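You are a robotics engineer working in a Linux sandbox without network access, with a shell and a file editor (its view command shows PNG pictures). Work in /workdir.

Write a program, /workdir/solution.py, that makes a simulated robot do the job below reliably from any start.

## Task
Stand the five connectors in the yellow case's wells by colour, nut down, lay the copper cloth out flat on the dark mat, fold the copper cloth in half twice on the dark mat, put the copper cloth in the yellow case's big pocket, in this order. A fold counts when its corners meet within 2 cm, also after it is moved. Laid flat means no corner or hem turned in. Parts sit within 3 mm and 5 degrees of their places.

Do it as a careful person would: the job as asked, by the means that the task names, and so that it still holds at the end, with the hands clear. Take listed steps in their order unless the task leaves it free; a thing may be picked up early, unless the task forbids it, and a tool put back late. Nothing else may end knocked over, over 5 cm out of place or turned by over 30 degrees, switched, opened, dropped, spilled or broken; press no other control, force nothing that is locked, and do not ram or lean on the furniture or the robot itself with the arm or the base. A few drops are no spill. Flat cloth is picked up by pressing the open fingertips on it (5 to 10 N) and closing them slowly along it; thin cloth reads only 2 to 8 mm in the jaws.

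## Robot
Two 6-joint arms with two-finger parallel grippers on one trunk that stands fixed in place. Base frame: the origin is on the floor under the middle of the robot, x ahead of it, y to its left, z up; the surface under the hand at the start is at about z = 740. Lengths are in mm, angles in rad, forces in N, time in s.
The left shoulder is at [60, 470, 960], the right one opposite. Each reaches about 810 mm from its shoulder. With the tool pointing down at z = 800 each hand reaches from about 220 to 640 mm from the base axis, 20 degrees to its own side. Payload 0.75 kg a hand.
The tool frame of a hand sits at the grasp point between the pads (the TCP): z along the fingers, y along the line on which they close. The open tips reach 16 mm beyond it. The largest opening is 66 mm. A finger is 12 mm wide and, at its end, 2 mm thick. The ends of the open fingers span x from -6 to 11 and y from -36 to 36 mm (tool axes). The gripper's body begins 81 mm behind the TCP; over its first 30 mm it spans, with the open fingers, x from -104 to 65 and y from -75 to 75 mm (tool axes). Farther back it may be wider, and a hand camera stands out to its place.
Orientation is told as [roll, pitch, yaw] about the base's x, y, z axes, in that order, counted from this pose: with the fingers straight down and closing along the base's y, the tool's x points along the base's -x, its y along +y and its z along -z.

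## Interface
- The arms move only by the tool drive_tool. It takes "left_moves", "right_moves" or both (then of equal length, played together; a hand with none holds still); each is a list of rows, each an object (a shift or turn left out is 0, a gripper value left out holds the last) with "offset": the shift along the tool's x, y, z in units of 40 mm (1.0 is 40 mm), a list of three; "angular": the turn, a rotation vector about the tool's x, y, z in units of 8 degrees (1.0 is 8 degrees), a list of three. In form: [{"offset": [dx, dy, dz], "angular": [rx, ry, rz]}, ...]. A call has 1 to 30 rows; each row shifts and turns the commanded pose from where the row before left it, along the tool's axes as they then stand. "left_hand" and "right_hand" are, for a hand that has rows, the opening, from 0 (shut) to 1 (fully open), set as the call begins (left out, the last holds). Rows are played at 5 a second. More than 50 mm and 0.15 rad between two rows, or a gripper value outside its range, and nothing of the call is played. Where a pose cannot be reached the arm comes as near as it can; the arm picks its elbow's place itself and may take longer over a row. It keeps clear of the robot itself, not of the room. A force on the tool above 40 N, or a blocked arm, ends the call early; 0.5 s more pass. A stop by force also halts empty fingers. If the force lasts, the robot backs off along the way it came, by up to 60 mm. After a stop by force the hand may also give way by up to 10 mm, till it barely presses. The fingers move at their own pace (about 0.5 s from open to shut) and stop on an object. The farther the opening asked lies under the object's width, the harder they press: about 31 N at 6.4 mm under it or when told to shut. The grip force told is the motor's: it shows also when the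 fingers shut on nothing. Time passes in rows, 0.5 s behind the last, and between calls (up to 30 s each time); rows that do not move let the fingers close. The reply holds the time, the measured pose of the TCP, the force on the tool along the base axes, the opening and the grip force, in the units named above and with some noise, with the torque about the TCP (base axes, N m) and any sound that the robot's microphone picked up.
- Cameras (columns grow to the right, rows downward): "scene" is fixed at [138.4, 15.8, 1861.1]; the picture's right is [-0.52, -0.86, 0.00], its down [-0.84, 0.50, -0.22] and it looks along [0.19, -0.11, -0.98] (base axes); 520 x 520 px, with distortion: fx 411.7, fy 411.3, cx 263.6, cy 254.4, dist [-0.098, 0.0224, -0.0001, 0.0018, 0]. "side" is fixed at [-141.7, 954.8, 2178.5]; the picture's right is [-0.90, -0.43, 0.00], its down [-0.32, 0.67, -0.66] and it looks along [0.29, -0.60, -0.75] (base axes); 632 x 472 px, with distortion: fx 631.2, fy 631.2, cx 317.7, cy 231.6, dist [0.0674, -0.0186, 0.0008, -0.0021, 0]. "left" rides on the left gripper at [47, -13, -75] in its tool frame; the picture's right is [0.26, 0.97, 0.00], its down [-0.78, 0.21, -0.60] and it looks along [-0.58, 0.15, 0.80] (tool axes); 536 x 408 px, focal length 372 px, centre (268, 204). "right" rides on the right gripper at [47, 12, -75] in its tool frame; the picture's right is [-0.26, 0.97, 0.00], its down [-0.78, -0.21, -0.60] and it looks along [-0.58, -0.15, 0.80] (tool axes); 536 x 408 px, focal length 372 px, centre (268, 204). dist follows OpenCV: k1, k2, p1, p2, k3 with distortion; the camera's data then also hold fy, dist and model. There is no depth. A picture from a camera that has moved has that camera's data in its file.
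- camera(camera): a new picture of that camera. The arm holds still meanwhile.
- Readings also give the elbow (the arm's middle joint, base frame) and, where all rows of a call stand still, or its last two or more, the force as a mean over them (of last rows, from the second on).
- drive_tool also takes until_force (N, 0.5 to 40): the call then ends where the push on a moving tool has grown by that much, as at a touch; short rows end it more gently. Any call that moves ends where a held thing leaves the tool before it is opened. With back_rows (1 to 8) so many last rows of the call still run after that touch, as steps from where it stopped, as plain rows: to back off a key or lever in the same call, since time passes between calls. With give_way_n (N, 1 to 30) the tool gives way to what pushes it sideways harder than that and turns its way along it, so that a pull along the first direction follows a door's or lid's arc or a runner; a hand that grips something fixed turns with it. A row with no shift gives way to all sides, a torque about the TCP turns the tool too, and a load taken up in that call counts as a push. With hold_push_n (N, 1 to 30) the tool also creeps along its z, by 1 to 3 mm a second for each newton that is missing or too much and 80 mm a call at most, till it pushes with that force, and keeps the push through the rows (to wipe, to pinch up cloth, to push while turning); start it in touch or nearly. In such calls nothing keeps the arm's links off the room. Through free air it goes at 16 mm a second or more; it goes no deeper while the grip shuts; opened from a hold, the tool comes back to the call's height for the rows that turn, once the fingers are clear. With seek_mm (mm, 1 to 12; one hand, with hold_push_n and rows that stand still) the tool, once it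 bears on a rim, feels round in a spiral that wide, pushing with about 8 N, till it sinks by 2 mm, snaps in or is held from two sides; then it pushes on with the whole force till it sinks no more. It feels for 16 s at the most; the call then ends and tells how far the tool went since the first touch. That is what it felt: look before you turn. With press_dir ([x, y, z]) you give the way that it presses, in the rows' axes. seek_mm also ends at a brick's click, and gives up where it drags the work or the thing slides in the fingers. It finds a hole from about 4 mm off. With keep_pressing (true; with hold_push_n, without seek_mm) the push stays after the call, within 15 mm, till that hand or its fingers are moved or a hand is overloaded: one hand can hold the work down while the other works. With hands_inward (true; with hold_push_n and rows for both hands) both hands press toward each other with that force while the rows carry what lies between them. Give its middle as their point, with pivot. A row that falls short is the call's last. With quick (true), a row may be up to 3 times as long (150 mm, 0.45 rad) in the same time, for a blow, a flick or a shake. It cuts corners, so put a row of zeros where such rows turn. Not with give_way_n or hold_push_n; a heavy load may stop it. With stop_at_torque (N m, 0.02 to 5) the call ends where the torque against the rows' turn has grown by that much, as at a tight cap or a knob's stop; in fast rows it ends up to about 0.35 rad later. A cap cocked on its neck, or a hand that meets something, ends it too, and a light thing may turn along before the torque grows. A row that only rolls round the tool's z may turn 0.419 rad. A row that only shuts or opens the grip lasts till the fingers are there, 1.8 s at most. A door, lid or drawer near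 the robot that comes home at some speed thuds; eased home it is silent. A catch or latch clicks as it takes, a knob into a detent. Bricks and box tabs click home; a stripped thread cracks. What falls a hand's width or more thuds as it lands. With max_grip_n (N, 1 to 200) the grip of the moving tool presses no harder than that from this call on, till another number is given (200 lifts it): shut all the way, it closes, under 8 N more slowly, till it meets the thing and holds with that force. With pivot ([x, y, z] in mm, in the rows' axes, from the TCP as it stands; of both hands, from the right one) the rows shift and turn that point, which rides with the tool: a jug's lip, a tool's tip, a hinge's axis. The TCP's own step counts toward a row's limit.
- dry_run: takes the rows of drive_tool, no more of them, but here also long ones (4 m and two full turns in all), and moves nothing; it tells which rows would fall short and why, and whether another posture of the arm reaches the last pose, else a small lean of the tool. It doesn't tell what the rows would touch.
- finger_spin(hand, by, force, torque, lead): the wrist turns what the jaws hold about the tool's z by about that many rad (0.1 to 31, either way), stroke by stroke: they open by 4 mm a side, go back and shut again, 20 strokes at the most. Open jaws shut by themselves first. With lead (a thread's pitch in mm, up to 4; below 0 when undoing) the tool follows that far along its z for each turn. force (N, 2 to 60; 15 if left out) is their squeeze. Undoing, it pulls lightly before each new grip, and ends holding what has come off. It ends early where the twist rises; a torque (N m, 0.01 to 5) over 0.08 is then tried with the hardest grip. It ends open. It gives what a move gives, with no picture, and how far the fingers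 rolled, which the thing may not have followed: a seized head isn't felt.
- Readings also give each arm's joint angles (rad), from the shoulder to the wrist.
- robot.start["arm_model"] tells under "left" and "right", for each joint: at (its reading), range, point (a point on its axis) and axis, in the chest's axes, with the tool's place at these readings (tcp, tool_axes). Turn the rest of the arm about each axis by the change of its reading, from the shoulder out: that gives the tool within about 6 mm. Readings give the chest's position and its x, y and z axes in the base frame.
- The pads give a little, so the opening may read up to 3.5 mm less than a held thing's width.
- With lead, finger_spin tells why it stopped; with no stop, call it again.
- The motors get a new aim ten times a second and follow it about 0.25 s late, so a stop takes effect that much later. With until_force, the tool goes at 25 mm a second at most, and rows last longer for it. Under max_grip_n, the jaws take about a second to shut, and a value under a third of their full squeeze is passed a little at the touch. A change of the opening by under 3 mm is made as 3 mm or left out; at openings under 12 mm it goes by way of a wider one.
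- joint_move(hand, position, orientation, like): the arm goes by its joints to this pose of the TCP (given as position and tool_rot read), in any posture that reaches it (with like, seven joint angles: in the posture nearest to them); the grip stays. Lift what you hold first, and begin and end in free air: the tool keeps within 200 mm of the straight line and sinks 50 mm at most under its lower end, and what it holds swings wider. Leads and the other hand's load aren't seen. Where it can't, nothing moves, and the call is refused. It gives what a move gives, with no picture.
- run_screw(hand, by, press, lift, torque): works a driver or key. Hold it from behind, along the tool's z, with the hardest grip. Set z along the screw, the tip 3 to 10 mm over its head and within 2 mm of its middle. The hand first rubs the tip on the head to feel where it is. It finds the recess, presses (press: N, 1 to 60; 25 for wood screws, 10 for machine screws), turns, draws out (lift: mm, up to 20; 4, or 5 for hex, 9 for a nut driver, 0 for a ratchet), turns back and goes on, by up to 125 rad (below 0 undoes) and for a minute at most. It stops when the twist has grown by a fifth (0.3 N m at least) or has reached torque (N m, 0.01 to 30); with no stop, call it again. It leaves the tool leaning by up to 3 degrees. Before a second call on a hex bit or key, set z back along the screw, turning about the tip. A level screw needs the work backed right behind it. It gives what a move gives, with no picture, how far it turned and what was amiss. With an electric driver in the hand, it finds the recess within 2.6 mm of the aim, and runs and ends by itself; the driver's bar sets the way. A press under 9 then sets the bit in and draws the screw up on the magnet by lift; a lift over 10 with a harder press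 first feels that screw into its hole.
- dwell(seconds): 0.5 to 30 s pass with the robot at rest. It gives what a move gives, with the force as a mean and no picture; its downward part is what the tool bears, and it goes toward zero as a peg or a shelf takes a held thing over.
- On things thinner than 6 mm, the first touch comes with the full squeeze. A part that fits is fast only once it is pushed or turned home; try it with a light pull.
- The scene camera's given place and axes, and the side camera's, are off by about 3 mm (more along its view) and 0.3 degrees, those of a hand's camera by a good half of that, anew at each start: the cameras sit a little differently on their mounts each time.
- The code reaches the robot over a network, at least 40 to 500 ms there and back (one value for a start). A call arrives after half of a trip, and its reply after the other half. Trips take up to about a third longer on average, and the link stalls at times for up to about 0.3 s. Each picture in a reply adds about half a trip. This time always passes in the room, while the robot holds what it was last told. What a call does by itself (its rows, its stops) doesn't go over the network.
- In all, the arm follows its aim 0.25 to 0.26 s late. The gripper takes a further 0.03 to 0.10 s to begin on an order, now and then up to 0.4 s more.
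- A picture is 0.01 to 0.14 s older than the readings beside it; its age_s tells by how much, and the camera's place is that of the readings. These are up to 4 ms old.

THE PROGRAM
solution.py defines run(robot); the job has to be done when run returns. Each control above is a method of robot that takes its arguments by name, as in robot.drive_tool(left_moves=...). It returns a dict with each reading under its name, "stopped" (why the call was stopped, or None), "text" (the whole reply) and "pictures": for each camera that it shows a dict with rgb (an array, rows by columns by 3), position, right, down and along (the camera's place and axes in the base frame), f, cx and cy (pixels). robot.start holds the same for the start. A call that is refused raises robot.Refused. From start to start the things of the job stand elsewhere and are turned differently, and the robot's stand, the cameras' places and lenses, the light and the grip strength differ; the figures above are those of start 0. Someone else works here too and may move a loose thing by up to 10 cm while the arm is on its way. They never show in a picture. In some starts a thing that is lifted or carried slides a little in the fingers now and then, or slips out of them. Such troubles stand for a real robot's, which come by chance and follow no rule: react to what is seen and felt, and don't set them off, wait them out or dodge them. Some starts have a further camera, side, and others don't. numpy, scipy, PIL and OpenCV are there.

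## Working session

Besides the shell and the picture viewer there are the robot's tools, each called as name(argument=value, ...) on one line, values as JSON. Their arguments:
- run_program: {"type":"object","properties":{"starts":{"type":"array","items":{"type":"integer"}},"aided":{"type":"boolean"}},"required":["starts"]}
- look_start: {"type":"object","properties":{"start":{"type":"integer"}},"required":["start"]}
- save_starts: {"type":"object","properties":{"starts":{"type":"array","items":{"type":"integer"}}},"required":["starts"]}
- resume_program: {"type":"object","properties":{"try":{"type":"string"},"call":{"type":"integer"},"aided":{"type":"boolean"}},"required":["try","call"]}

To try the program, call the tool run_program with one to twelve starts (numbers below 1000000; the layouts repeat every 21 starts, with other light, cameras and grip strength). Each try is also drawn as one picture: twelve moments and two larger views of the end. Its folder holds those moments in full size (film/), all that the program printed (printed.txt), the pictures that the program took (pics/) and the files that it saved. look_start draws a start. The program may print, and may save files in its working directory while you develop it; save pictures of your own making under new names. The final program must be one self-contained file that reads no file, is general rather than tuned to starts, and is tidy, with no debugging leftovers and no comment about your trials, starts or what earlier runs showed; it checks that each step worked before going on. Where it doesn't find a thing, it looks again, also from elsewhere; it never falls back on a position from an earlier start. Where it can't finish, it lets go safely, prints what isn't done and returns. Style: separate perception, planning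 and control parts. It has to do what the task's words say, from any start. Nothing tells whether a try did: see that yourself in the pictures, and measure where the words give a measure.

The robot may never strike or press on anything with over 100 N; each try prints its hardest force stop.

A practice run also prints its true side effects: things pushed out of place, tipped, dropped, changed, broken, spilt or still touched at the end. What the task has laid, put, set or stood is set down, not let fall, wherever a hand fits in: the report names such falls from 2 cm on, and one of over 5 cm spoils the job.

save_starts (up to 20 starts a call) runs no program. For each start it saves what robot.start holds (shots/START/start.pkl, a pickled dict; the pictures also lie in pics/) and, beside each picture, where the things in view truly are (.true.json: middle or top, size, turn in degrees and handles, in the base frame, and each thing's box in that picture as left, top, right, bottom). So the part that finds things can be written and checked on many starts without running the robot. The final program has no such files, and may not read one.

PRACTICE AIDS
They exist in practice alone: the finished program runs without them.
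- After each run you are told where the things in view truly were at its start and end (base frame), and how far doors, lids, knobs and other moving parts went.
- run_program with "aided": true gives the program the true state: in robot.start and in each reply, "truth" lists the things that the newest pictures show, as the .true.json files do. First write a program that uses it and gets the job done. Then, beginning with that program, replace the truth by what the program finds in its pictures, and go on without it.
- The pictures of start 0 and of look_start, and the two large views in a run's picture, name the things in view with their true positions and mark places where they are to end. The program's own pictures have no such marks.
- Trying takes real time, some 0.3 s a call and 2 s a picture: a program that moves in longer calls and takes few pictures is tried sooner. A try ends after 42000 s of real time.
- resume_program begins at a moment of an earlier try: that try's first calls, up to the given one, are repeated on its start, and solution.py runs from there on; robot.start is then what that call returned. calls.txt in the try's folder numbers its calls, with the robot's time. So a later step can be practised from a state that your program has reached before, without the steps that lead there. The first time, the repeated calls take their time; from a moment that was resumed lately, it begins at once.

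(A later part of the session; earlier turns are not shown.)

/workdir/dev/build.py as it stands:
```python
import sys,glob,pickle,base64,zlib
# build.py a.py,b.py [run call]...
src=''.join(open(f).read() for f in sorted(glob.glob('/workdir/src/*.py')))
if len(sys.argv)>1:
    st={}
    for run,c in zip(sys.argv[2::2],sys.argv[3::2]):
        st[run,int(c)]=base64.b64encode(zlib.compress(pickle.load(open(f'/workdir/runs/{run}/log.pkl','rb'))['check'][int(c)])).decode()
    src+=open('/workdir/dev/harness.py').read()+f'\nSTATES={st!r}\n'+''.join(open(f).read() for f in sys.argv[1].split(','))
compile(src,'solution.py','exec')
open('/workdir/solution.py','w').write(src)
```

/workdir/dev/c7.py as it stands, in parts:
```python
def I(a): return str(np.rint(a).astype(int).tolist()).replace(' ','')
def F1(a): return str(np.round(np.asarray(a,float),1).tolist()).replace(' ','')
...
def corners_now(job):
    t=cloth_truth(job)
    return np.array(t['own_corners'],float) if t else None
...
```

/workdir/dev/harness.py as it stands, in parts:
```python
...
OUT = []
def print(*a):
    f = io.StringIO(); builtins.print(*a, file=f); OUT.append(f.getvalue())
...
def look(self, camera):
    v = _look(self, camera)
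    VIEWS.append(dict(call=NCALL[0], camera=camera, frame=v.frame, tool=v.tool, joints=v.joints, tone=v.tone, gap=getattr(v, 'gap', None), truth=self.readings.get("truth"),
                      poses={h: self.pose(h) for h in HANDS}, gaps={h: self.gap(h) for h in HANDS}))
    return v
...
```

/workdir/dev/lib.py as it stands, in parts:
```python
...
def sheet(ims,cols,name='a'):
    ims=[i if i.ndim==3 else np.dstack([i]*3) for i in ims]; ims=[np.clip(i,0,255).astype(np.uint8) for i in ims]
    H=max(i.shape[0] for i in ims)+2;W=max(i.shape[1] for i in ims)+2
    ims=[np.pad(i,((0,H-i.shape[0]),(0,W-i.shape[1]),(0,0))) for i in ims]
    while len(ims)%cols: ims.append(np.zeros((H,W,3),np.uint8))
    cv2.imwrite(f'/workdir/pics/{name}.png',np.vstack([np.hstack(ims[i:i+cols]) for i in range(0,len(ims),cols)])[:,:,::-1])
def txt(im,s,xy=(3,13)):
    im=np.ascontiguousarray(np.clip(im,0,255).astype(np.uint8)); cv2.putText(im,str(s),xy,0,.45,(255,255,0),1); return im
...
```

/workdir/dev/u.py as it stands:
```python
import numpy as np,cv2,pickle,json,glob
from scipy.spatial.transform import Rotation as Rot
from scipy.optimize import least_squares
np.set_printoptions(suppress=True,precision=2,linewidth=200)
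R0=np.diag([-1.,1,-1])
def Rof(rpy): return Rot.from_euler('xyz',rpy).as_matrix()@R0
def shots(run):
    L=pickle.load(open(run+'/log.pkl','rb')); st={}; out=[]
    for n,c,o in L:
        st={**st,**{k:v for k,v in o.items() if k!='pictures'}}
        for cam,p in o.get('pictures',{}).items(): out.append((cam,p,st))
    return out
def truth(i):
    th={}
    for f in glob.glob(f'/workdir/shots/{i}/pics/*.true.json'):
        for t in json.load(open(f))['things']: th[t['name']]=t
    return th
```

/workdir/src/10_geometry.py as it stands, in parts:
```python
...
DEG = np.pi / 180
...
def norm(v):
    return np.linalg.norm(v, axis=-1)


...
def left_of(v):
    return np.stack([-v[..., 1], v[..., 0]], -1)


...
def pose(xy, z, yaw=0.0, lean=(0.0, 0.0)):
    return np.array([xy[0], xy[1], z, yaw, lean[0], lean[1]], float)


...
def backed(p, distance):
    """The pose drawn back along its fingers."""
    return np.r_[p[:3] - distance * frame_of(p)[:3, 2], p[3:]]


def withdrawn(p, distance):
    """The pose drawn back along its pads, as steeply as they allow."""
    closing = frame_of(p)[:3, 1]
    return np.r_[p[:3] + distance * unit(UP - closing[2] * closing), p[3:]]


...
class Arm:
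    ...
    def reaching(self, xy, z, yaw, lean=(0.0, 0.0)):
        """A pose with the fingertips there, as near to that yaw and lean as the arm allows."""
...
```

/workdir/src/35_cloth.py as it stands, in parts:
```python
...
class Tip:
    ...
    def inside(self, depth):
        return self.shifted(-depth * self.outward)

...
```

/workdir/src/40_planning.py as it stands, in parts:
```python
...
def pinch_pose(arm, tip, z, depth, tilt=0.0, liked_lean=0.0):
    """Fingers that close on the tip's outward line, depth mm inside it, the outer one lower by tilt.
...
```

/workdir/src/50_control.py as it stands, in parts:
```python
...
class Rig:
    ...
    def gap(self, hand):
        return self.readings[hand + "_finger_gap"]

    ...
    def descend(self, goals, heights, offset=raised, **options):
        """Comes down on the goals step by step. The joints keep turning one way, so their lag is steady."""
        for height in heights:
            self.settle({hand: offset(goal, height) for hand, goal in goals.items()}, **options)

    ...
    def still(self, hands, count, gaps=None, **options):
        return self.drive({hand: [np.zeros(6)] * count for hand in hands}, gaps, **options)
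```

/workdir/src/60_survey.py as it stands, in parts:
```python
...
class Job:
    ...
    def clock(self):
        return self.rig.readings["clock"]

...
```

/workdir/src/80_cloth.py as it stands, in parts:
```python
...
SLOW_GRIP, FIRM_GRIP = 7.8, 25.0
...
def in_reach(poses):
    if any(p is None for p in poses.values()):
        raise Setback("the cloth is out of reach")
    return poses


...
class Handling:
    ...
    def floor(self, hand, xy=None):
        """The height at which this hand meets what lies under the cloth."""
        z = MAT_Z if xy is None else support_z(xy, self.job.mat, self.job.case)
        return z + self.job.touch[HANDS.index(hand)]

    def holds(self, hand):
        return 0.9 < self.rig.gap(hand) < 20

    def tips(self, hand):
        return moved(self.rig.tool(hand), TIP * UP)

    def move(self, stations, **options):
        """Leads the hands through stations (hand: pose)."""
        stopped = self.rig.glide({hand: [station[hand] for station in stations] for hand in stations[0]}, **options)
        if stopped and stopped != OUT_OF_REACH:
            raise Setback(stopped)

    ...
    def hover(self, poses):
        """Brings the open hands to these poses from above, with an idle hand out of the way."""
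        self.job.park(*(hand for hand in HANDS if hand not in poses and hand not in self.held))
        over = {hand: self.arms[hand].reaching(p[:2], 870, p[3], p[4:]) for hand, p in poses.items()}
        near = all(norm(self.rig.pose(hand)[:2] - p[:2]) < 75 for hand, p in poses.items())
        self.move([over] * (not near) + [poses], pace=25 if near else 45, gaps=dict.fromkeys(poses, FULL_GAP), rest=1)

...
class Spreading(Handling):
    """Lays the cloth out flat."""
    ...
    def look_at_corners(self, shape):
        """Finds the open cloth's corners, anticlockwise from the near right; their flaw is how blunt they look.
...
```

```bash
cd /workdir; cat > dev/t142.py <<'E'
import glob,re,json,numpy as np,sys
rows=[]
for f in sorted(sum((glob.glob('/workdir/runs/%s_*/log.txt'%r) for r in sys.argv[1:]),[])):
    face=None; B=[]; rise={}
    for l in open(f):
        if 'located' in l:
            for h,r in re.findall(r'([lr])\[[-\d,]+\] rise (\d+)',l): rise[h]=int(r)
        if 'FACE' in l: w=l.split(); face=(int(w[2]),float(w[3]),float(w[4]),dict(rise)); B=[]
        if 'BLUNT' in l and face:
            w=l.split(); B.append((float(w[2]),int(w[5]),int(w[7])))
            if len(B)==4:
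                rows+= [(face[0],face[1],face[3].get('l'),*B[2],'L',f[14:26]),(face[0],face[2],face[3].get('r'),*B[3],'R',f[14:26])]; face=None
for r in sorted(rows,key=lambda r:r[:2]): print(r)
E
python3 dev/t142.py 071 074 076; head -60 runs/071_start160/log.txt | cut -c1-220
```

```text
(-1, 1.0, 0, -0.0, -3, 11, 'L', '074_start190')
(-1, 1.5, 2, 1.1, 5, 0, 'R', '071_start160')
(-1, 1.6, 0, 2.6, -1, 11, 'L', '071_start166')
(-1, 1.7, 14, 1.4, 0, 6, 'L', '071_start157')
(-1, 1.8, 6, 0.7, -2, 2, 'L', '071_start158')
(-1, 1.8, 0, 10.7, 20, 11, 'R', '071_start158')
(-1, 1.8, 15, 4.5, 8, 0, 'L', '071_start167')
(-1, 1.8, 0, 11.7, 21, 14, 'R', '076_start195')
(-1, 1.9, 0, 2.7, 0, 0, 'L', '071_start163')
(-1, 1.9, 9, 4.2, 7, 1, 'R', '071_start166')
(-1, 1.9, 4, 1.9, 6, 2, 'R', '076_start194')
(-1, 1.9, 0, 3.7, -1, 15, 'L', '076_start197')
(-1, 1.9, 0, 9.7, 13, 10, 'R', '076_start197')
(-1, 2.0, 0, 0.5, 3, 7, 'L', '071_start161')
(-1, 2.0, 2, 10.7, 20, 11, 'R', '071_start161')
(-1, 2.0, 5, 3.7, 8, 13, 'L', '071_start167')
(-1, 2.0, 14, 20.3, 39, 18, 'R', '071_start167')
(-1, 2.0, 0, 1.8, 5, 9, 'R', '071_start167')
(-1, 2.0, 4, 27.6, 33, 0, 'R', '074_start190')
(-1, 2.2, 10, 18.0, 28, 13, 'R', '071_start157')
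(-1, 2.2, 0, 5.7, 7, 15, 'L', '071_start161')
(-1, 2.3, 0, 15.0, 23, 13, 'L', '071_start160')
(-1, 2.4, 0, 9.7, 18, 9, 'R', '071_start163')
(-1, 2.6, 3, 0.9, 2, 0, 'L', '076_start194')
(-1, 2.6, 0, 1.0, 8, 12, 'L', '076_start195')
(-1, 10.3, 2, 6.6, 15, 14, 'R', '071_start161')
(1, 1.4, 0, 0.5, 3, 0, 'R', '071_start159')
(1, 1.6, 0, 1.0, 1, 7, 'R', '071_start158')
(1, 1.6, 0, 4.1, -1, 1, 'L', '071_start159')
(1, 1.6, 0, 0.5, 1, 6, 'R', '071_start166')
(1, 1.7, 0, 11.8, 11, 0, 'L', '071_start157')
(1, 1.7, 0, 1.7, 2, 3, 'R', '071_start157')
(1, 1.7, 0, 0.9, 7, 11, 'L', '071_start160')
(1, 1.7, 0, 1.9, 5, 12, 'R', '071_start160')
(1, 1.7, 0, 1.6, 10, 9, 'L', '071_start160')
(1, 1.7, 15, 0.6, -3, 7, 'R', '071_start160')
(1, 1.8, 0, 0.6, 5, 9, 'L', '071_start156')
(1, 1.8, 2, 0.4, 5, 10, 'L', '071_start159')
(1, 1.8, 16, 1.0, 4, 7, 'R', '071_start159')
(1, 1.8, 2, 4.8, 7, 0, 'R', '071_start164')
(1, 1.8, 15, 0.7, 4, 11, 'L', '071_start165')
(1, 1.8, 0, 2.1, 5, 6, 'R', '071_start165')
(1, 1.9, 0, 4.0, 7, 9, 'L', '071_start162')
(1, 1.9, 2, 1.1, 4, 4, 'L', '071_start162')
(1, 1.9, 15, 0.1, -2, 6, 'R', '071_start162')
(1, 1.9, 2, 4.1, 7, 0, 'R', '071_start163')
(1, 1.9, 0, 13.8, 11, 0, 'L', '071_start166')
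(1, 2.0, 4, 5.3, 23, 0, 'R', '071_start156')
(1, 2.0, 2, 1.0, 3, 8, 'L', '071_start164')
(1, 2.0, 6, 0.3, 1, 6, 'L', '071_start164')
(1, 2.1, 0, 9.7, 15, 0, 'L', '071_start158')
(1, 2.2, 0, 4.4, -2, 2, 'R', '071_start162')
(1, 2.2, 4, 12.9, 17, 4, 'R', '071_start164')
(1, 2.4, 0, 9.9, 11, 0, 'L', '071_start163')
mat [425.63 -30.08   0.  ] case [ 431.41 -375.04    0.  ]
[40] SHAPE 0.190/0.22 true [[467,413,741],[422,339,741],[369,225,741],[512,363,742]]
   72 s: open_out: the cloth covers 19% of its size
[40] OPEN_OUT t=71 
   located l[-1,1] rise 0
   [53] touch 38 l miss[0,-2,0] at[375,229] yaw -62 lean 2
   [56] gaps [1.7] at ['[389,241,-1][1,1]'] [[467,413,741],[422,339,741],[390,249,756],[512,363,742]]
   took {l:Tip([365,225],-152,f3)}
[56] DRAW_OUT t=92 [428,317] 340
[60] SHAPE 0.354/0.36 true [[357,-39,743],[366,75,749],[339,382,788],[345,146,743]]
   located r[0,2] rise 0
   [72] touch 38 r miss[-2,-2,-2] at[351,-26] yaw -3 lean 2
   [75] gaps [1.7] at ['[354,-7,-1][0,1]'] [[354,-7,754],[367,77,749],[336,384,786],[344,147,743]]
   took {r:Tip([352,-36],-92,f3)}
[75] LAY_TRIANGLE t=126
[84] SHAPE 0.428/0.42 true [[541,-163,776],[397,29,743],[590,222,762],[353,65,757]]
   located l[-4,-8] rise 0
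   [98] touch 38 l miss[0,1,1] at[358,57] yaw -113 lean 2
   [101] gaps [1.7] at ['[373,48,1][1,0]'] [[541,-163,775],[398,28,743],[590,222,762],[381,54,763]]
   took {l:Tip([347,60],157,f9)}
   [101] FACE 1 1.7 1.7
[101] LAY_BY_EDGE t=169
[112] SHAPE 1.020/0.97 true [[281,-166,755],[588,-152,764],[611,151,743],[288,150,754]]
      frame [[276,-168],[600,-168],[612,152],[284,155]] [324,321,328,323] ['Tip([589,-153],-53,f18)']
   [115] BLUNT 0.4 [612,152] short 1 z 0 sides [305,323]
   [115] BLUNT 1.1 [600,-168] short 20 z 21 sides [305,307]
   [119] BLUNT 0.9 [284,155] short 7 z 11 sides [316,323]
   [119] BLUNT 1.9 [276,-168] short 5 z 12 sides [307,316]
  216 s: corners cut off by 1.9, 1.1, 0.4, 0.9 mm
  216 s: halve: the cloth covers 102% of its size
   order [0, 1, 2, 3]
[119] HALVE t=215 
   [122] hems l[0,0] r[0,1] [[281,-166,755],[588,-152,764],[611,151,743],[288,150,754]]
   [130] touch 42 l miss[-2,0,0] at[445,143] yaw -92 lean 0 r miss[-2,-2,0] at[436,-159] yaw 88 lean 0
   [132] gaps [2.1, 1.9] at ['[446,143,1][0,0]', '[439,-155,-1][1,0]'] 
   [134] hanging ['[269,132,153]', '[268,-171,153]'] [[256,-180,753],[292,-163,760],[272,145,748],[249,137,751]]
[142] SHAPE 0.528/0.5 true [[330,-182,748],[348,-164,743],[334,145,743],[331,140,756]]
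      frame [[317,-184],[484,-179],[488,139],[319,148]] [167,318,169,332] ['Tip([328,141],142,f11)', 'Tip([326,-179],-150,f10)']
      MEET 26 
   [145] ABOVE left [319.0,147.5] [-68.7,72.6]
   [145] ABOVE right [316.7,-184.1] [-69.8,-71.6]
  265 s: corners 8.7 and 4.0 mm apart
   [148] STRIP 8.7 L [-3,-5,13] R [-18,-18,5]
  265 s: fetch: the cloth covers 53% of its size
[148] FETCH t=265 
   [156] touch 42 l miss[0,1,1] at[386,76] yaw -50 lean 0
   [159] gaps [0.0] at ['[390,74,1][0,0]'] [[322,-165,748],[349,-163,743],[334,145,743],[334,124,764]]
   [168] touch 46 l miss[-1,1,1] at[386,76] yaw -50 lean 0
   [171] gaps [1.7] at ['[387,74,1][0,0]'] [[315,-150,746],[349,-163,743],[334,145,743],[340,133,756]]
[171] DRAW_OUT t=306 [386,76] 340
[181] SHAPE 0.369/0.36 true [[362,182,744],[454,119,743],[332,191,742],[332,311,759]]
  329 s: open_out: the cloth covers 37% of its size
[181] OPEN_OUT t=329 
   located l[1,-3] rise 3
   [193] touch 38 l miss[1,-2,0] at[262,190] yaw -72 lean 2
   [196] gaps [6.3] at ['[277,198,1][1,0]'] [[361,181,744],[454,119,743],[330,189,743],[331,310,758]]
   took {l:Tip([249,189],-162,f7)}
[196] DRAW_OUT t=348 [362,240] 340
[199] SHAPE 0.378/0.39 true [[290,5,760],[352,212,742],[386,372,744],[342,122,751]]
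   located r[-2,1] rise 15
```

```bash
cd /workdir; sed -n 258,326p src/80_cloth.py; for r in runs/082_*; do echo -n "$(wc -l < $r/calls.txt)/$(grep -c camera $r/calls.txt)/$(tail -1 $r/calls.txt | awk '{print int($2)}') "; done; echo; sed -n '400,470p' runs/082_start253/calls.txt | cut -c1-110
```

```text
        holding = [hand for hand in self.held if self.holds(hand)]
        places = {hand: self.tips(hand)[:2] for hand in holding}
        if any(self.tips(hand)[2] > MAT_Z + 40 for hand in holding):
            middle = np.mean(list(places.values()), 0)
            shift = np.clip((420, self.job.mat[1] / 2) - middle, -400, 400)
            turns = dict.fromkeys(holding, 0.0)
            places = {hand: xy + shift for hand, xy in places.items()}
            height = max(self.tips(hand)[2] for hand in holding) - MAT_Z
            self.rig.glide({hand: [self.station({hand: xy}, z, turns)[hand] for z in (max(height, 130), 30)]
                            for hand, xy in places.items()}, pace=20)
        self.rig.still(HANDS, 2, gaps=dict.fromkeys(HANDS, 40))
        self.held.clear()


class Spreading(Handling):
    """Lays the cloth out flat."""

    EDGE_HEIGHT = 40.0
    # The hands draw the cloth this far toward the robot as they lay it.
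    DRAWN_ALONG = 8.0
    # A roll is this long only if its tail is a corner.
    FULL_ROLL = 365.0

    def fetch(self, shape):
        """Takes the cloth by its upper layer, wherever it is, and lays it down anew on the left of the mat."""
        spot = shape.core()
        on_mat = support_z(spot, self.job.mat, self.job.case) <= MAT_Z
        hand = "left" if on_mat and norm(spot - self.arms["left"].shoulder[:2]) < 710 else "right"
        spots = {hand: Tip(spot, spot - self.arms[hand].shoulder[:2])}
        self.hover({hand: backed(self.ridge_poses(spots)[hand], 60)})
        self.take_ridges(spots)
        if hand == "left":
            self.draw_out(spot, self.roll_line())
            self.put_down("left")
        else:
            heap = np.array([380.0, 30.0])
            self.carry([self.lift_off([hand]), self.station({hand: spot}, 340, {hand: 0.0}),
                        self.station({hand: heap + (0, 60)}, 340, {hand: 0.0})], pace=25)
            self.release(self.station({hand: heap}, 45, {hand: 0.0}), 40)

    def roll_line(self):
        return max(340, self.job.mat[0] - 108)

    def put_down(self, hand):
        self.release({hand: raised(self.rig.pose(hand), MAT_Z + self.LAY_HEIGHT - self.tips(hand)[2])})

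    def open_out(self, shape):
        """From a heap by way of a roll and a triangle, which show the corners one after the other."""
        tip, x = best_tip(self.arms["left"], shape), self.roll_line()
        for tries_left in (2, 1, 0):
            if not self.held:
                self.take({"left": tip})
            self.draw_out(shape.middle, x)
            shape = self.shape()
            tip = shape.farthest((0.0, -1.0))
            if hangs_over(shape, self.job.mat):
                x += 45
                continue
            if norm(tip.xy - self.tips("left")[:2]) > self.FULL_ROLL or not tries_left:
                break
            self.put_down("left")
        self.take({"right": tip})
        corner = self.lay_triangle()
        neighbours = [tip for tip in self.shape().tips()
                      if -55 < norm(tip.xy - corner.xy) - CLOTH_SIDE < 35 and tip.xy[0] < corner.xy[0] - 120]
        if not neighbours:
            raise Setback("no second corner shows")
        self.take({"left": neighbours[0]})
        self.lay_by_edge(SAME_FACE)
3500/722/5824 3164/617/5884 5014/1014/10090 2025/393/3528 2520/515/4434 1481/269/2778 2119/413/3692 4064/797/8452 5564/1155/10190 3846/804/7178 4174/811/7508 613/134/1040 
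400 695.8 s drive_tool
401 696.0 s camera
402 697.2 s drive_tool
403 698.1 s drive_tool
404 699.2 s drive_tool
405 700.3 s drive_tool
406 701.8 s drive_tool
407 706.0 s drive_tool
408 707.1 s drive_tool
409 713.9 s drive_tool
410 714.8 s drive_tool
411 721.1 s drive_tool
412 721.3 s camera
413 722.5 s drive_tool
414 723.6 s drive_tool
415 724.6 s drive_tool
416 730.3 s drive_tool
417 732.4 s drive_tool
418 735.1 s drive_tool
419 735.3 s camera
420 736.8 s drive_tool
421 737.0 s camera
422 738.2 s drive_tool
423 739.4 s drive_tool
424 740.5 s drive_tool
425 740.7 s camera
426 742.1 s drive_tool
427 743.2 s drive_tool
428 744.2 s drive_tool
429 745.6 s drive_tool
430 749.4 s drive_tool
431 750.5 s drive_tool
432 757.2 s drive_tool
433 758.1 s drive_tool
434 764.5 s drive_tool
435 764.7 s camera
436 769.6 s drive_tool
437 769.8 s camera
438 771.2 s drive_tool
439 771.4 s camera
440 772.7 s drive_tool
441 774.1 s drive_tool
442 775.2 s drive_tool
443 775.4 s camera
444 776.6 s drive_tool
445 777.7 s drive_tool
446 778.8 s drive_tool
447 779.9 s drive_tool
448 781.4 s drive_tool
449 785.1 s drive_tool
450 786.2 s drive_tool
451 791.0 s drive_tool
452 795.7 s drive_tool
453 797.0 s drive_tool
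454 798.2 s drive_tool
455 799.2 s drive_tool
456 800.4 s drive_tool
457 802.5 s drive_tool
458 806.2 s drive_tool
459 806.4 s camera
460 811.5 s drive_tool
461 811.8 s camera
462 813.2 s drive_tool
463 813.4 s camera
464 814.6 s drive_tool
465 816.0 s drive_tool
466 817.3 s drive_tool
467 817.5 s camera
468 818.7 s drive_tool
469 819.7 s drive_tool
470 820.8 s drive_tool
```

```bash
cd /workdir; sed -n 1,276p src/10_geometry.py | grep -v '^$' | cut -c1-125
```

```text
"""Packs a range test kit: five connectors into their wells, then the copper cloth,
spread out and folded twice on the mat, into the big pocket.
Parts: geometry, perception, planning, control, and the job that ties them together.
Lengths are in mm, angles in rad. A pose is [x, y, z, yaw, lean_x, lean_y]: the place of
the TCP, the heading of the hand, and the way and angle by which the fingers lean.
"""
import itertools
import time
import cv2
import numpy as np
from scipy import ndimage
from scipy.optimize import least_squares
from scipy.spatial.transform import Rotation
# ======================================================================================
# Geometry
# ======================================================================================
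HANDS = ("left", "right")
UP = np.array([0.0, 0.0, 1.0])
FINGERS_DOWN = np.diag([-1.0, 1.0, -1.0])
TIP = 16.0
FINGER_HALF = 6.0
FULL_GAP = 66.0
DEG = np.pi / 180
TABLE_Z = 740.0
MAT_Z = 742.0
MAT_HALF = 205.0
EDGE_BEFORE_MAT = 34.0
CASE_HALF = np.array([145.0, 113.0])
CASE_RIM_Z = 774.0
POCKET_MIDDLE = np.array([30.5, 0.0])
POCKET_HALF = np.array([111.5, 110.0])
POCKET_Z = 744.0
RING_Z = 772.7
RING_OUTER = 17.5
RING_INNER = 12.3
WELL_FLOOR_Z = 750.0
CLOTH_SIDE = 320.0
WELLS = {"green": (-113.1, -87.05), "white": (-113.1, -43.95), "blue": (-113.1, 3.1),
         "orange": (-113.1, 44.15), "red": (-113.1, 85.15)}
SQUARE = np.array([[-1.0, -1.0], [1.0, -1.0], [1.0, 1.0], [-1.0, 1.0]])
def norm(v):
    return np.linalg.norm(v, axis=-1)
def unit(v):
    v = np.asarray(v, float)
    return v / np.maximum(norm(v), 1e-9)[..., None]
def wrap(angle, period=2 * np.pi):
    return (angle + period / 2) % period - period / 2
def heading(v):
    return np.arctan2(v[1], v[0])
def way(angle):
    return np.array([np.cos(angle), np.sin(angle)])
def left_of(v):
    return np.stack([-v[..., 1], v[..., 0]], -1)
def turned(v, angle):
    return np.cos(angle) * v + np.sin(angle) * left_of(v)
def at_height(xy, z):
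    xy = np.asarray(xy, float)[..., :2]
    return np.concatenate([xy, np.broadcast_to(z, xy.shape[:-1])[..., None]], -1)
def placed(place, points):
    """Points of a thing that stands at place = [x, y, yaw], in the base frame."""
    c, s = way(place[2])
    out = np.array(points, float)
    out[..., :2] = out[..., :2] @ np.array([[c, s], [-s, c]]) + place[:2]
    return out
def unplaced(place, points):
    c, s = way(place[2])
    return (np.asarray(points, float)[..., :2] - place[:2]) @ np.array([[c, -s], [s, c]])
def turn(rotvec):
    return cv2.Rodrigues(np.asarray(rotvec, float))[0]
def rotvec_of(matrix):
    return Rotation.from_matrix(matrix).as_rotvec()
def frame(rotation, origin):
    out = np.eye(4)
    out[:3, :3], out[:3, 3] = rotation, origin
    return out
def twist(x):
    return frame(turn(x[:3]), x[3:6])
def twist_of(transform):
    return np.r_[rotvec_of(transform[:3, :3]), transform[:3, 3]]
def steps_through(frames):
    """The twists that lead from each frame to the next."""
    return [twist_of(np.linalg.inv(a) @ b) for a, b in zip(frames, frames[1:])]
def moved(transform, points):
    return np.asarray(points, float) @ transform[:3, :3].T + transform[:3, 3]
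def pose(xy, z, yaw=0.0, lean=(0.0, 0.0)):
    return np.array([xy[0], xy[1], z, yaw, lean[0], lean[1]], float)
def raised(p, dz):
    return p + np.array([0, 0, dz, 0, 0, 0])
def frame_of(p):
    return frame(turn([p[5], -p[4], 0.0]) @ turn(p[3] * UP) @ FINGERS_DOWN, p[:3])
def pose_of(transform, near_yaw):
    fingers = transform[:3, 2]
    lean = unit(fingers[:2]) * np.arccos(np.clip(-fingers[2], -1, 1))
    upright = turn([-lean[1], lean[0], 0.0]) @ transform[:3, :3]
    yaw = near_yaw + wrap(heading(-upright[:2, 0]) - near_yaw)
    return pose(transform[:2, 3], transform[2, 3], yaw, lean)
def backed(p, distance):
    """The pose drawn back along its fingers."""
    return np.r_[p[:3] - distance * frame_of(p)[:3, 2], p[3:]]
def withdrawn(p, distance):
    """The pose drawn back along its pads, as steeply as they allow."""
    closing = frame_of(p)[:3, 1]
    return np.r_[p[:3] + distance * unit(UP - closing[2] * closing), p[3:]]
def by_tips(p):
    """The pose that puts the fingertips, not the TCP, at the place of p."""
    return backed(p, TIP)
def support_z(xy, mat, case):
    """The height of what a small thing would rest on there."""
    on_case = unplaced(case, xy)
    if (np.abs(on_case - POCKET_MIDDLE) < POCKET_HALF).all():
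        return POCKET_Z
    if (np.abs(on_case) < CASE_HALF).all():
        return RING_Z
    return MAT_Z if (np.abs(unplaced(mat, xy)) < MAT_HALF).all() else TABLE_Z
def most_lean_ahead(tips, yaw):
    """How far the fingers may lean along x there before the gripper nears the robot's plate."""
    return (tips[0] - 244 - 13 * abs(np.sin(yaw)) + 0.6 * max(0.0, tips[2] - 765)) / 103
class Setback(Exception):
    """A step did not work out; the job looks again and decides how to go on."""
class Arm:
    """Kinematics of one arm, and the errors by which it differs from its readings.
    errors: six joint offsets, a shift of the shoulder, a twist of the camera on its mount.
    """
    JOINTS = [0, 1, 3, 4, 5, 6]
    ERROR_SPREAD = np.array([0.03, 0.02, 0.02, 0.06, 0.04, 0.06, 8, 8, 6,
                             0.004, 0.004, 0.004, 2, 2, 2])
    def __init__(self, model, chest):
        def pick(key):
            return np.array(model[key], float)[self.JOINTS]
        self.zero, self.limits = pick("at"), pick("range")
        self.axes, self.points = unit(pick("axis")), pick("point") + chest
        axes = Rotation.from_matrix(np.array(model["tool_axes"]).T).as_matrix()
        self.tool = frame(axes, np.array(model["tcp"]) + chest)
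        self.shoulder = self.points[1]
        self.hand_length = norm(self.points[4] - self.tool[:3, 3])
        self.span = norm(self.points[2] - self.points[1]) + norm(self.points[4] - self.points[2])
        self.roll_sign = np.sign(self.axes[5] @ self.tool[:3, 2])
        self.errors = np.zeros(15)
    def chain(self, q):
        """Tool frame at the joint angles q, and the joints' axes and points there."""
        rotation, shift = np.eye(3), np.zeros(3)
        axes, points = np.empty((6, 3)), np.empty((6, 3))
        for j in range(6):
            axes[j], points[j] = rotation @ self.axes[j], rotation @ self.points[j] + shift
            rotation = rotation @ turn(self.axes[j] * (q[j] - self.zero[j]))
            shift = points[j] - rotation @ self.points[j]
        return frame(rotation, shift) @ self.tool, axes, points
    def correction(self, q, errors=None):
        """Takes a frame on the hand from where it is read to where it truly is."""
        errors = self.errors if errors is None else errors
        out = self.chain(q + errors[:6])[0] @ np.linalg.inv(self.chain(q)[0])
        out[:3, 3] += errors[6:9]
        return out
    def true_camera(self, q, read_frame, errors=None):
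        errors = self.errors if errors is None else errors
        return self.correction(q, errors) @ read_frame @ twist(errors[9:])
    def bearing(self, xy):
        return heading(np.asarray(xy)[:2] - self.shoulder[:2])
    def joints_for(self, p, margin=0.06):
        """Joint readings at which the tool truly has the pose p; None if out of reach."""
        goal = frame_of(p)
        goal[:3, 3] -= self.errors[6:9]
        wrist = goal[:3, 3] - self.hand_length * goal[:3, 2]
        if norm(wrist - self.shoulder) > self.span - 40 * margin - 1:
            return None
        bearing = self.bearing(wrist)
        q = np.array([bearing * self.axes[0, 2], 0.1, 1.7, 0.0, 1.2,
                      wrap(bearing - p[3]) * self.roll_sign])
        for _ in range(40):
            now, axes, points = self.chain(q)
            miss = np.r_[(goal[:3, 3] - now[:3, 3]) / 300, rotvec_of(goal[:3, :3] @ now[:3, :3].T)]
            if norm(miss) < 2e-4:
                q = q - self.errors[:6]
                inside = (q > self.limits[:, 0] + margin) & (q < self.limits[:, 1] - margin)
                return q if inside.all() and q[4] > 0.12 else None
            jacobian = np.vstack([np.cross(axes, now[:3, 3] - points).T / 300, axes.T])
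            step = np.linalg.solve(jacobian.T @ jacobian + 1e-5 * np.eye(6), jacobian.T @ miss)
            q = q + step * min(1.0, 0.5 / np.abs(step).max())
        return None
    def slack(self, p):
        """How much farther the arm could stretch in that pose."""
        return self.span - norm(moved(frame_of(p), -self.hand_length * UP) - self.errors[6:9] - self.shoulder)
    def takes(self, p):
        """Whether the arm has the pose with room to spare, off the robot's own plate and with the wrist bent."""
        tips = moved(frame_of(p), TIP * UP)
        if self.slack(p) < 14 or p[4] > most_lean_ahead(tips, p[3]) + 1e-6:
            return False
        q = self.joints_for(p)
        return q is not None and q[4] > 0.22 and abs(q[3]) < 1.5
    def reaching(self, xy, z, yaw, lean=(0.0, 0.0)):
        """A pose with the fingertips there, as near to that yaw and lean as the arm allows."""
        bearing = self.bearing(xy)
        for turn_share, lean_share in itertools.product((1.0, 0.8, 0.5, 0.0), np.linspace(1, 0, 13)):
            facing = bearing + turn_share * (yaw - bearing)
            for more in np.arange(0, 1.35, 0.03):
                leaning = lean_share * np.asarray(lean) + more * way(bearing)
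                leaning[0] = min(leaning[0], most_lean_ahead(at_height(xy, z), facing))
                p = by_tips(pose(xy, z, facing, leaning))
                if self.takes(p):
                    return p
                if self.slack(p) > 60:
                    break
        raise Setback("a place is out of reach")
```

```bash
cd /workdir; for s in 158 160 161 167; do echo == $s; grep -E "BLUNT|TURN_OVER|SMOOTH|HALVE|^mat" runs/071_start$s/log.txt | cut -c1-90; done; grep -n "def tip_near" -B2 src/35_cloth.py | head -3; grep -n "MAT_Z\b.*=\|CLOTH_SIDE =" src/*.py | head -4
```

```text
== 158
mat [428.64 -31.32   0.  ] case [ 433.77 -376.42    0.  ]
   [114] BLUNT 0.3 [598,158] short 3 z 5 sides [310,318]
   [114] BLUNT 1.2 [585,-160] short 3 z 0 sides [313,318]
   [118] BLUNT 9.7 [269,154] short 15 z 0 sides [310,316]
   [118] BLUNT 1.0 [266,-167] short 1 z 7 sides [313,316]
[118] SMOOTH t=201 
   [138] BLUNT 1.0 [572,162] short -1 z 6 sides [289,319]
   [138] BLUNT 1.1 [585,-163] short 9 z 0 sides [319,320]
   [142] BLUNT 12.0 [260,162] short 26 z 0 sides [289,299]
   [142] BLUNT 1.6 [265,-161] short 6 z 0 sides [299,320]
[142] TURN_OVER t=241 
   [174] BLUNT 2.2 [595,141] short 20 z 20 sides [310,313]
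   [174] BLUNT 0.3 [592,-187] short 4 z 0 sides [310,313]
   [178] BLUNT 0.7 [267,140] short -2 z 2 sides [309,310]
   [178] BLUNT 10.7 [268,-179] short 20 z 11 sides [309,310]
[178] SMOOTH t=303 
   [198] BLUNT 2.7 [593,139] short 21 z 20 sides [310,312]
   [198] BLUNT 0.7 [585,-189] short 3 z 0 sides [312,320]
   [202] BLUNT 0.4 [270,139] short -2 z 0 sides [310,321]
   [202] BLUNT 2.6 [259,-187] short 8 z 11 sides [320,321]
[202] HALVE t=343 
== 160
mat [425.63 -30.08   0.  ] case [ 431.41 -375.04    0.  ]
   [115] BLUNT 0.4 [612,152] short 1 z 0 sides [305,323]
   [115] BLUNT 1.1 [600,-168] short 20 z 21 sides [305,307]
   [119] BLUNT 0.9 [284,155] short 7 z 11 sides [316,323]
   [119] BLUNT 1.9 [276,-168] short 5 z 12 sides [307,316]
[119] HALVE t=215 
   [252] BLUNT 0.6 [605,157] short 5 z 0 sides [295,324]
   [252] BLUNT 12.0 [588,-166] short 31 z 13 sides [295,302]
   [256] BLUNT 1.6 [275,158] short 10 z 9 sides [311,324]
   [256] BLUNT 0.6 [268,-159] short -3 z 7 sides [302,311]
[256] SMOOTH t=469 
   [276] BLUNT 0.2 [603,157] short 3 z 0 sides [307,324]
   [276] BLUNT 7.5 [592,-171] short 19 z 20 sides [307,314]
   [280] BLUNT 1.9 [275,158] short 10 z 9 sides [312,324]
   [280] BLUNT 0.5 [268,-165] short 1 z 3 sides [312,314]
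[280] TURN_OVER t=512 
   [342] BLUNT 0.5 [591,171] short -0 z 1 sides [311,320]
   [342] BLUNT 0.5 [600,-155] short 3 z 9 sides [320,322]
   [346] BLUNT 15.0 [266,156] short 23 z 13 sides [308,311]
   [346] BLUNT 1.1 [272,-168] short 5 z 0 sides [308,322]
[346] SMOOTH t=633 
   [366] BLUNT 0.0 [580,173] short -2 z 0 sides [319,321]
   [366] BLUNT 0.4 [597,-156] short 6 z 9 sides [319,321]
   [370] BLUNT 1.8 [259,164] short 7 z 6 sides [315,321]
   [370] BLUNT 0.4 [274,-163] short 6 z 0 sides [315,321]
== 161
mat [426.55 -83.47  -0.  ] case [ 431.71 -428.72    0.  ]
   [215] BLUNT 9.1 [588,56] short 7 z 0 sides [304,319]
   [215] BLUNT 1.0 [581,-265] short 4 z 0 sides [304,318]
   [219] BLUNT 0.5 [266,76] short 3 z 7 sides [304,319]
   [219] BLUNT 6.6 [261,-246] short 15 z 14 sides [304,318]
[219] SMOOTH t=392 
   [239] BLUNT 11.8 [595,65] short 17 z 0 sides [309,311]
   [239] BLUNT 0.7 [580,-265] short 4 z 1 sides [309,318]
   [243] BLUNT 0.5 [269,77] short 4 z 7 sides [307,311]
   [243] BLUNT 6.9 [259,-246] short 16 z 14 sides [307,318]
[243] TURN_OVER t=436 
   [304] BLUNT 8.5 [588,75] short 10 z 0 sides [308,312]
   [304] BLUNT 0.3 [584,-251] short 4 z 0 sides [308,312]
   [308] BLUNT 5.7 [272,89] short 7 z 15 sides [293,312]
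   [308] BLUNT 10.7 [262,-226] short 20 z 11 sides [293,312]
[308] SMOOTH t=554 
   [343] BLUNT 18.1 [598,85] short 23 z 0 sides [294,297]
   [343] BLUNT 0.7 [580,-236] short 2 z 0 sides [294,322]
   [347] BLUNT 3.6 [283,96] short 6 z 12 sides [297,313]
   [347] BLUNT 2.2 [258,-232] short 12 z 10 sides [313,322]
[347] TURN_OVER t=618 
== 167
mat [430.3  -27.65   0.01] case [ 438.1  -372.65    0.01]
   [179] BLUNT 0.4 [605,119] short 21 z 18 sides [310,313]
   [179] BLUNT 2.6 [565,-207] short 5 z 0 sides [294,310]
   [183] BLUNT 3.7 [277,159] short 8 z 13 sides [295,313]
   [183] BLUNT 20.3 [245,-169] short 39 z 18 sides [294,295]
[183] SMOOTH t=291 
   [233] BLUNT 4.9 [581,172] short 9 z 0 sides [318,321]
   [233] BLUNT 0.9 [589,-156] short 4 z 0 sides [318,323]
   [237] BLUNT 4.5 [251,164] short 8 z 0 sides [311,321]
   [237] BLUNT 1.8 [261,-161] short 5 z 9 sides [311,323]
[237] HALVE t=382 
157-
158-
159:def tip_near(view, tip, z, slack):
src/10_geometry.py:30:MAT_Z = 742.0
src/10_geometry.py:42:CLOTH_SIDE = 320.0
```

```bash
cd /workdir/dev; cat > t143.py <<'E'
import numpy as np
from scipy.optimize import minimize
h=11.3; N=14; Y=np.radians(60)
# links 0..N-1 from the flap inward; a[k] = angle of link k (outward dir, up positive); hinge k between link k and k+1
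W=np.arange(1,N+1)*2*h
def go(path,ell,rest0):
    rest=np.zeros(N); rest[0]=np.radians(rest0); a=np.zeros(N-1); lo=0
    for X,Z,tilt in path:
        a0=np.pi/2-tilt
        def f(a):
            A=np.r_[a0,a,0]; b=A[:-1]-A[1:]-rest; e=np.where(abs(b)<Y,b*b/2,Y*abs(b)-Y*Y/2)
            z=np.cumsum(np.sin(a[::-1]))[::-1]*h; x=(np.cos(a)-1).sum()*h
            return (W*e).sum()/h+(W[:-1]*h*z).sum()/ell**3+.3*(np.minimum(z,0)**2).sum()+.3*((z[0]-Z)**2+min(0,-X-x)**2)+.002*(x+X)**2
        a=minimize(f,a+1e-3,method='BFGS').x
        A=np.r_[a0,a,0]; b=A[:-1]-A[1:]; rest=np.clip(rest,b-Y,b+Y); lo=min(lo,b[0])
    return int(np.degrees(lo)),np.degrees(rest[:6]).round().astype(int).tolist()
for X,Z,t in ((60,35,.6),(80,35,.6),(80,35,.3),(80,35,0),(100,35,.6),(70,25,.6),(70,25,.3),(90,50,.6),(110,50,.6),(110,50,.3),(90,80,.6),(120,60,0)):
    out=[(X*s**1.5,2+(Z-2)*min(1,s*1.6),t*min(1,2*s)) for s in np.linspace(0,1,9)]
    path=out+[(x,z+6*(x<10),max(tt,.6)) for x,z,tt in out[::-1]]
    print(X,Z,t,*[go(path,ell,60) for ell in (18,30)])
E
time python3 t143.py
```

```text
60 35 0.6 (-85, [-25, 0, 0, 0, 0, 0]) (-97, [-38, 0, 0, 0, 0, 0])
80 35 0.6 (-95, [-35, 0, 0, 0, 0, 0]) (-112, [-38, 0, 0, 0, 0, 0])
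80 35 0.3 (-95, [-35, 0, 0, 0, 0, 0]) (-112, [-38, 0, 0, 0, 0, 0])
80 35 0 (-95, [-35, 0, 0, 0, 0, 0]) (-112, [-38, 0, 0, 0, 0, 0])
100 35 0.6 (-95, [-36, 3, 0, 0, 0, 8]) (-118, [-40, 5, 0, 0, 0, 0])
70 25 0.6 (-110, [-47, 16, 0, 16, 0, 0]) (-131, [-46, 17, 0, 0, 0, 0])
70 25 0.3 (-110, [-47, 16, 0, 16, 0, 0]) (-131, [-46, 17, 0, 0, 0, 0])
90 50 0.6 (-74, [-14, 0, 0, 0, 0, 0]) (-91, [-32, 0, 0, 0, 0, 0])
110 50 0.6 (-77, [-17, 0, 0, 0, 0, 0]) (-98, [-38, 0, 0, 0, 0, 0])
110 50 0.3 (-77, [-17, 0, 0, 0, 0, 0]) (-98, [-38, 0, 0, 0, 0, 0])
90 80 0.6 (-44, [15, 0, 0, 0, 0, 0]) (-50, [10, 0, 0, 0, 0, 0])
120 60 0 (-68, [-8, 0, 0, 0, 0, 0]) (-86, [-27, 0, 0, 0, 0, 0])
real	0m6.809s
user	0m6.877s
sys	0m0.040s
```

```bash
cd /workdir/dev; cat > c10.py <<'E'

def true_tip(job,corner):
    job.rig.look('scene'); c=corners_now(job)
    if c is None: return '?'
    k=norm(c[:,:2]-corner.xy).argmin(); d=c[k,:2]-corner.xy
    return 'c%d short %.0f aside %.0f z %.0f'%(k,-d@corner.outward,d@left_of(corner.outward),c[k,2]-743)
def unbend(self,hand,corner,H=3.5,X=60,Z=35,tilt=0.0,depth=13):
    arm,rig=self.arms[hand],self.rig
    print('[%d] UNBEND'%NCALL[0],hand,H,X,Z,tilt,depth,true_tip(self.job,corner))
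    p=in_reach({hand:pinch_pose(arm,corner,self.floor(hand),depth)})[hand]
    self.hover({hand:backed(p,42)})
    rig.descend({hand:p},[30,20],backed,gaps={hand:36})
    rig.descend({hand:p},[12,7,H,H])
    print('   open at',F1((rig.pose(hand)-p)[:3]),I(p[3:]/DEG),true_tip(self.job,corner)); rig.look(hand)
    rig.still([hand],4,gaps={hand:0},max_grip_n=FIRM_GRIP)
    print('   shut',rig.gap(hand),F1((rig.pose(hand)-p)[:3]),true_tip(self.job,corner)); rig.look(hand)
    if self.holds(hand):
        def st(x,z,t): return {hand:arm.reaching(corner.inside(depth+x).xy,self.floor(hand)+z,p[3],-t*corner.outward)}
        self.move([st(.25*X,.7*Z,0),st(X,Z,tilt)],pace=12,rest=1)
        print('   over',rig.gap(hand),I(self.tips(hand)-(*corner.xy,744)),I(rig.pose(hand)[3:]/DEG),true_tip(self.job,corner)); rig.look(hand)
        self.move([st(.25*X,.7*Z,tilt),st(2,12,.6)],pace=12)
    rig.still([hand],1,gaps={hand:24})
    self.move([{hand:withdrawn(rig.pose(hand),45)}],pace=15)
    print('   after',true_tip(self.job,corner),'t',int(self.job.clock())); rig.look(hand)
Spreading.unbend=unbend
E
cat > e80.py <<'E'
def experiment(job):
    S=Spreading(job); shape=S.shape(); nR,fR,fL,nL=S.look_at_corners(shape)
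    S.unbend('left',nL); S.unbend('right',nR); S.unbend('right',fR,depth=18)
    shape=S.shape(); S.look_at_corners(shape)
    builtins.print(''.join(l for l in OUT if 'text' not in l))
E
python3 build.py c7.py,c8.py,c10.py,e80.py 071_start160 119
```

```text
(no output)
```

resume_program(try="071_start160", call=119, aided=true)

```text
start 160: the program ran to its end; ended at 336 s after 85 calls; force stops 0; side effects: none; picture: runs/083_start160/film.png
truly, at the start (base frame, mm): red attenuator middle [382.0, -639.0, 768.0], turned 45.0 degrees; orange attenuator middle [238.0, -474.0, 768.0], turned -114.0 degrees; blue attenuator middle [256.0, -267.0, 768.0], turned -92.0 degrees; white finned load middle [406.0, -537.0, 769.0], turned 21.0 degrees; green stub aerial middle [242.0, -375.0, 780.0], turned -101.0 degrees; copper cloth middle [429.0, 324.0, 758.0], its own corners [[467.0, 413.0, 741.0], [422.0, 339.0, 741.0], [369.0, 225.0, 741.0], [512.0, 363.0, 742.0]], 22% lying open; dark mat top [430.0, -30.0, 742.0], turned -90.0 degrees; yellow case's big pocket top [465.0, -375.0, 744.0], turned -90.0 degrees; yellow case middle [435.0, -375.0, 757.0], turned -90.0 degrees
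truly, at the end (base frame, mm): red attenuator middle [382.0, -639.0, 768.0], turned 45.0 degrees; orange attenuator middle [238.0, -474.0, 768.0], turned -114.0 degrees; blue attenuator middle [256.0, -267.0, 768.0], turned -92.0 degrees; white finned load middle [406.0, -537.0, 769.0], turned 21.0 degrees; green stub aerial middle [242.0, -375.0, 780.0], turned -101.0 degrees; copper cloth middle [440.0, -10.0, 743.0], its own corners [[280.0, -164.0, 756.0], [591.0, -174.0, 754.0], [606.0, 146.0, 743.0], [284.0, 149.0, 753.0]], 99% lying open; dark mat top [430.0, -30.0, 742.0], turned -90.0 degrees; yellow case's big pocket top [465.0, -375.0, 744.0], turned -90.0 degrees; yellow case middle [435.0, -375.0, 757.0], turned -90.0 degrees; leaflet middle [782.0, -165.0, 873.0], turned -97.0 degrees
resumed ('071_start160', 119) 215.6 216.0
[122] SHAPE 1.020/0.97 true [[281,-166,755],[588,-152,764],[611,151,743],[288,150,754]]
      frame [[275,-168],[599,-169],[612,152],[284,155]] [323,322,328,323] ['Tip([588,-155],-51,f18)']
   [125] BLUNT 0.2 [612,152] short 2 z 0 sides [305,323]
   [125] BLUNT 1.6 [599,-169] short 20 z 21 sides [305,307]
   [129] BLUNT 1.2 [284,155] short 6 z 11 sides [316,323]
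   [129] BLUNT 2.1 [275,-168] short 5 z 12 sides [307,316]
  237 s: corners cut off by 2.1, 1.6, 0.2, 1.2 mm
[129] UNBEND left 3.5 60 35 0.0 13 c3 short 6 aside 1 z 11
   open at [-0.7,0.5,2.4] [-136,0,0] c3 short 6 aside 1 z 11
   shut 1.9 [0.1,0.1,2.7] c3 short 16 aside -0 z 12
   over 1.9 [44,-54,32] [-137,0,0] c3 short 73 aside 7 z 41
   after c3 short 3 aside 0 z 10 t 264
[152] UNBEND right 3.5 60 35 0.0 13 c0 short 8 aside -2 z 12
   open at [-1.6,-2.3,1.1] [134,0,0] c0 short 7 aside -0 z 8
   shut 1.3 [-1.9,-1.2,1.4] c0 short 14 aside -1 z 7
   over 1.3 [46,50,31] [134,0,-1] c0 short 72 aside -4 z 37
   after c0 short 7 aside 1 z 14 t 294
[174] UNBEND right 3.5 60 35 0.0 18 c1 short 23 aside -3 z 21
   open at [0.1,0.2,1.7] [44,6,6] c1 short 23 aside -3 z 21
   shut 1.7 [-2.3,1.5,0.2] c1 short 17 aside -3 z 20
   over 1.7 [-53,49,24] [43,2,1] c1 short 68 aside -11 z 45
   after c1 short 2 aside -9 z 12 t 318
[197] SHAPE 1.033/0.99 true [[280,-164,756],[591,-174,754],[606,146,743],[284,149,753]]
      frame [[270,-167],[594,-178],[606,148],[278,158]] [325,327,329,325] ['Tip([284,150],126,f10)', 'Tip([277,-161],-138,f9)']
   [200] BLUNT 0.4 [606,148] short 1 z 0 sides [321,322]
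   [200] BLUNT 0.5 [594,-178] short 6 z 11 sides [311,321]
   [204] BLUNT 3.0 [278,158] short 11 z 10 sides [313,322]
   [204] BLUNT 1.7 [270,-167] short 9 z 13 sides [311,313]
  336 s: corners cut off by 1.7, 0.5, 0.4, 3.0 mm
```

```bash
cd /workdir/dev; cat > t144.py <<'E'
from lib import *
r=sys.argv[1]
fs=[f for f in sorted(glob.glob('/workdir/runs/'+r+'/pics/*.png'),key=lambda f:int(os.path.basename(f).split('_')[0])) if 'scene' not in f and 'side' not in f and not os.path.basename(f).startswith('000')]
fs=fs[int(sys.argv[2]):int(sys.argv[3])]
sheet([txt(cv2.imread(f)[40:400,90:450,::-1]*1.3,os.path.basename(f)) for f in fs],4)
E
ls ../runs/083_start160/pics | tr '\n' ' '; python3 t144.py 083_start160 4 16
```

```text
147_right.json 147_right.png 150_scene.json 150_scene.png 152_left.json 152_left.png 153_right.json 153_right.png 157_left.json 157_left.png 158_right.json 158_right.png 159_scene.json 159_scene.png 170_scene.json 170_scene.png 171_left.json 171_left.png 173_scene.json 173_scene.png 174_left.json 174_left.png 176_scene.json 176_scene.png 177_left.json 177_left.png 181_scene.json 181_scene.png 182_left.json 182_left.png 183_scene.json 183_scene.png 193_scene.json 193_scene.png 194_right.json 194_right.png 196_scene.json 196_scene.png 197_right.json 197_right.png 199_scene.json 199_scene.png 200_right.json 200_right.png 204_scene.json 204_scene.png 205_right.json 205_right.png 206_scene.json 206_scene.png 214_scene.json 214_scene.png 215_right.json 215_right.png 217_scene.json 217_scene.png 218_right.json 218_right.png 220_scene.json 220_scene.png 221_right.json 221_right.png 225_scene.json 225_scene.png 226_right.json 226_right.png 228_scene.json 228_scene.png 230_left.json 230_left.png 231_right.json 231_right.png 234_left.json 234_left.png 235_right.json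 235_right.png 
```

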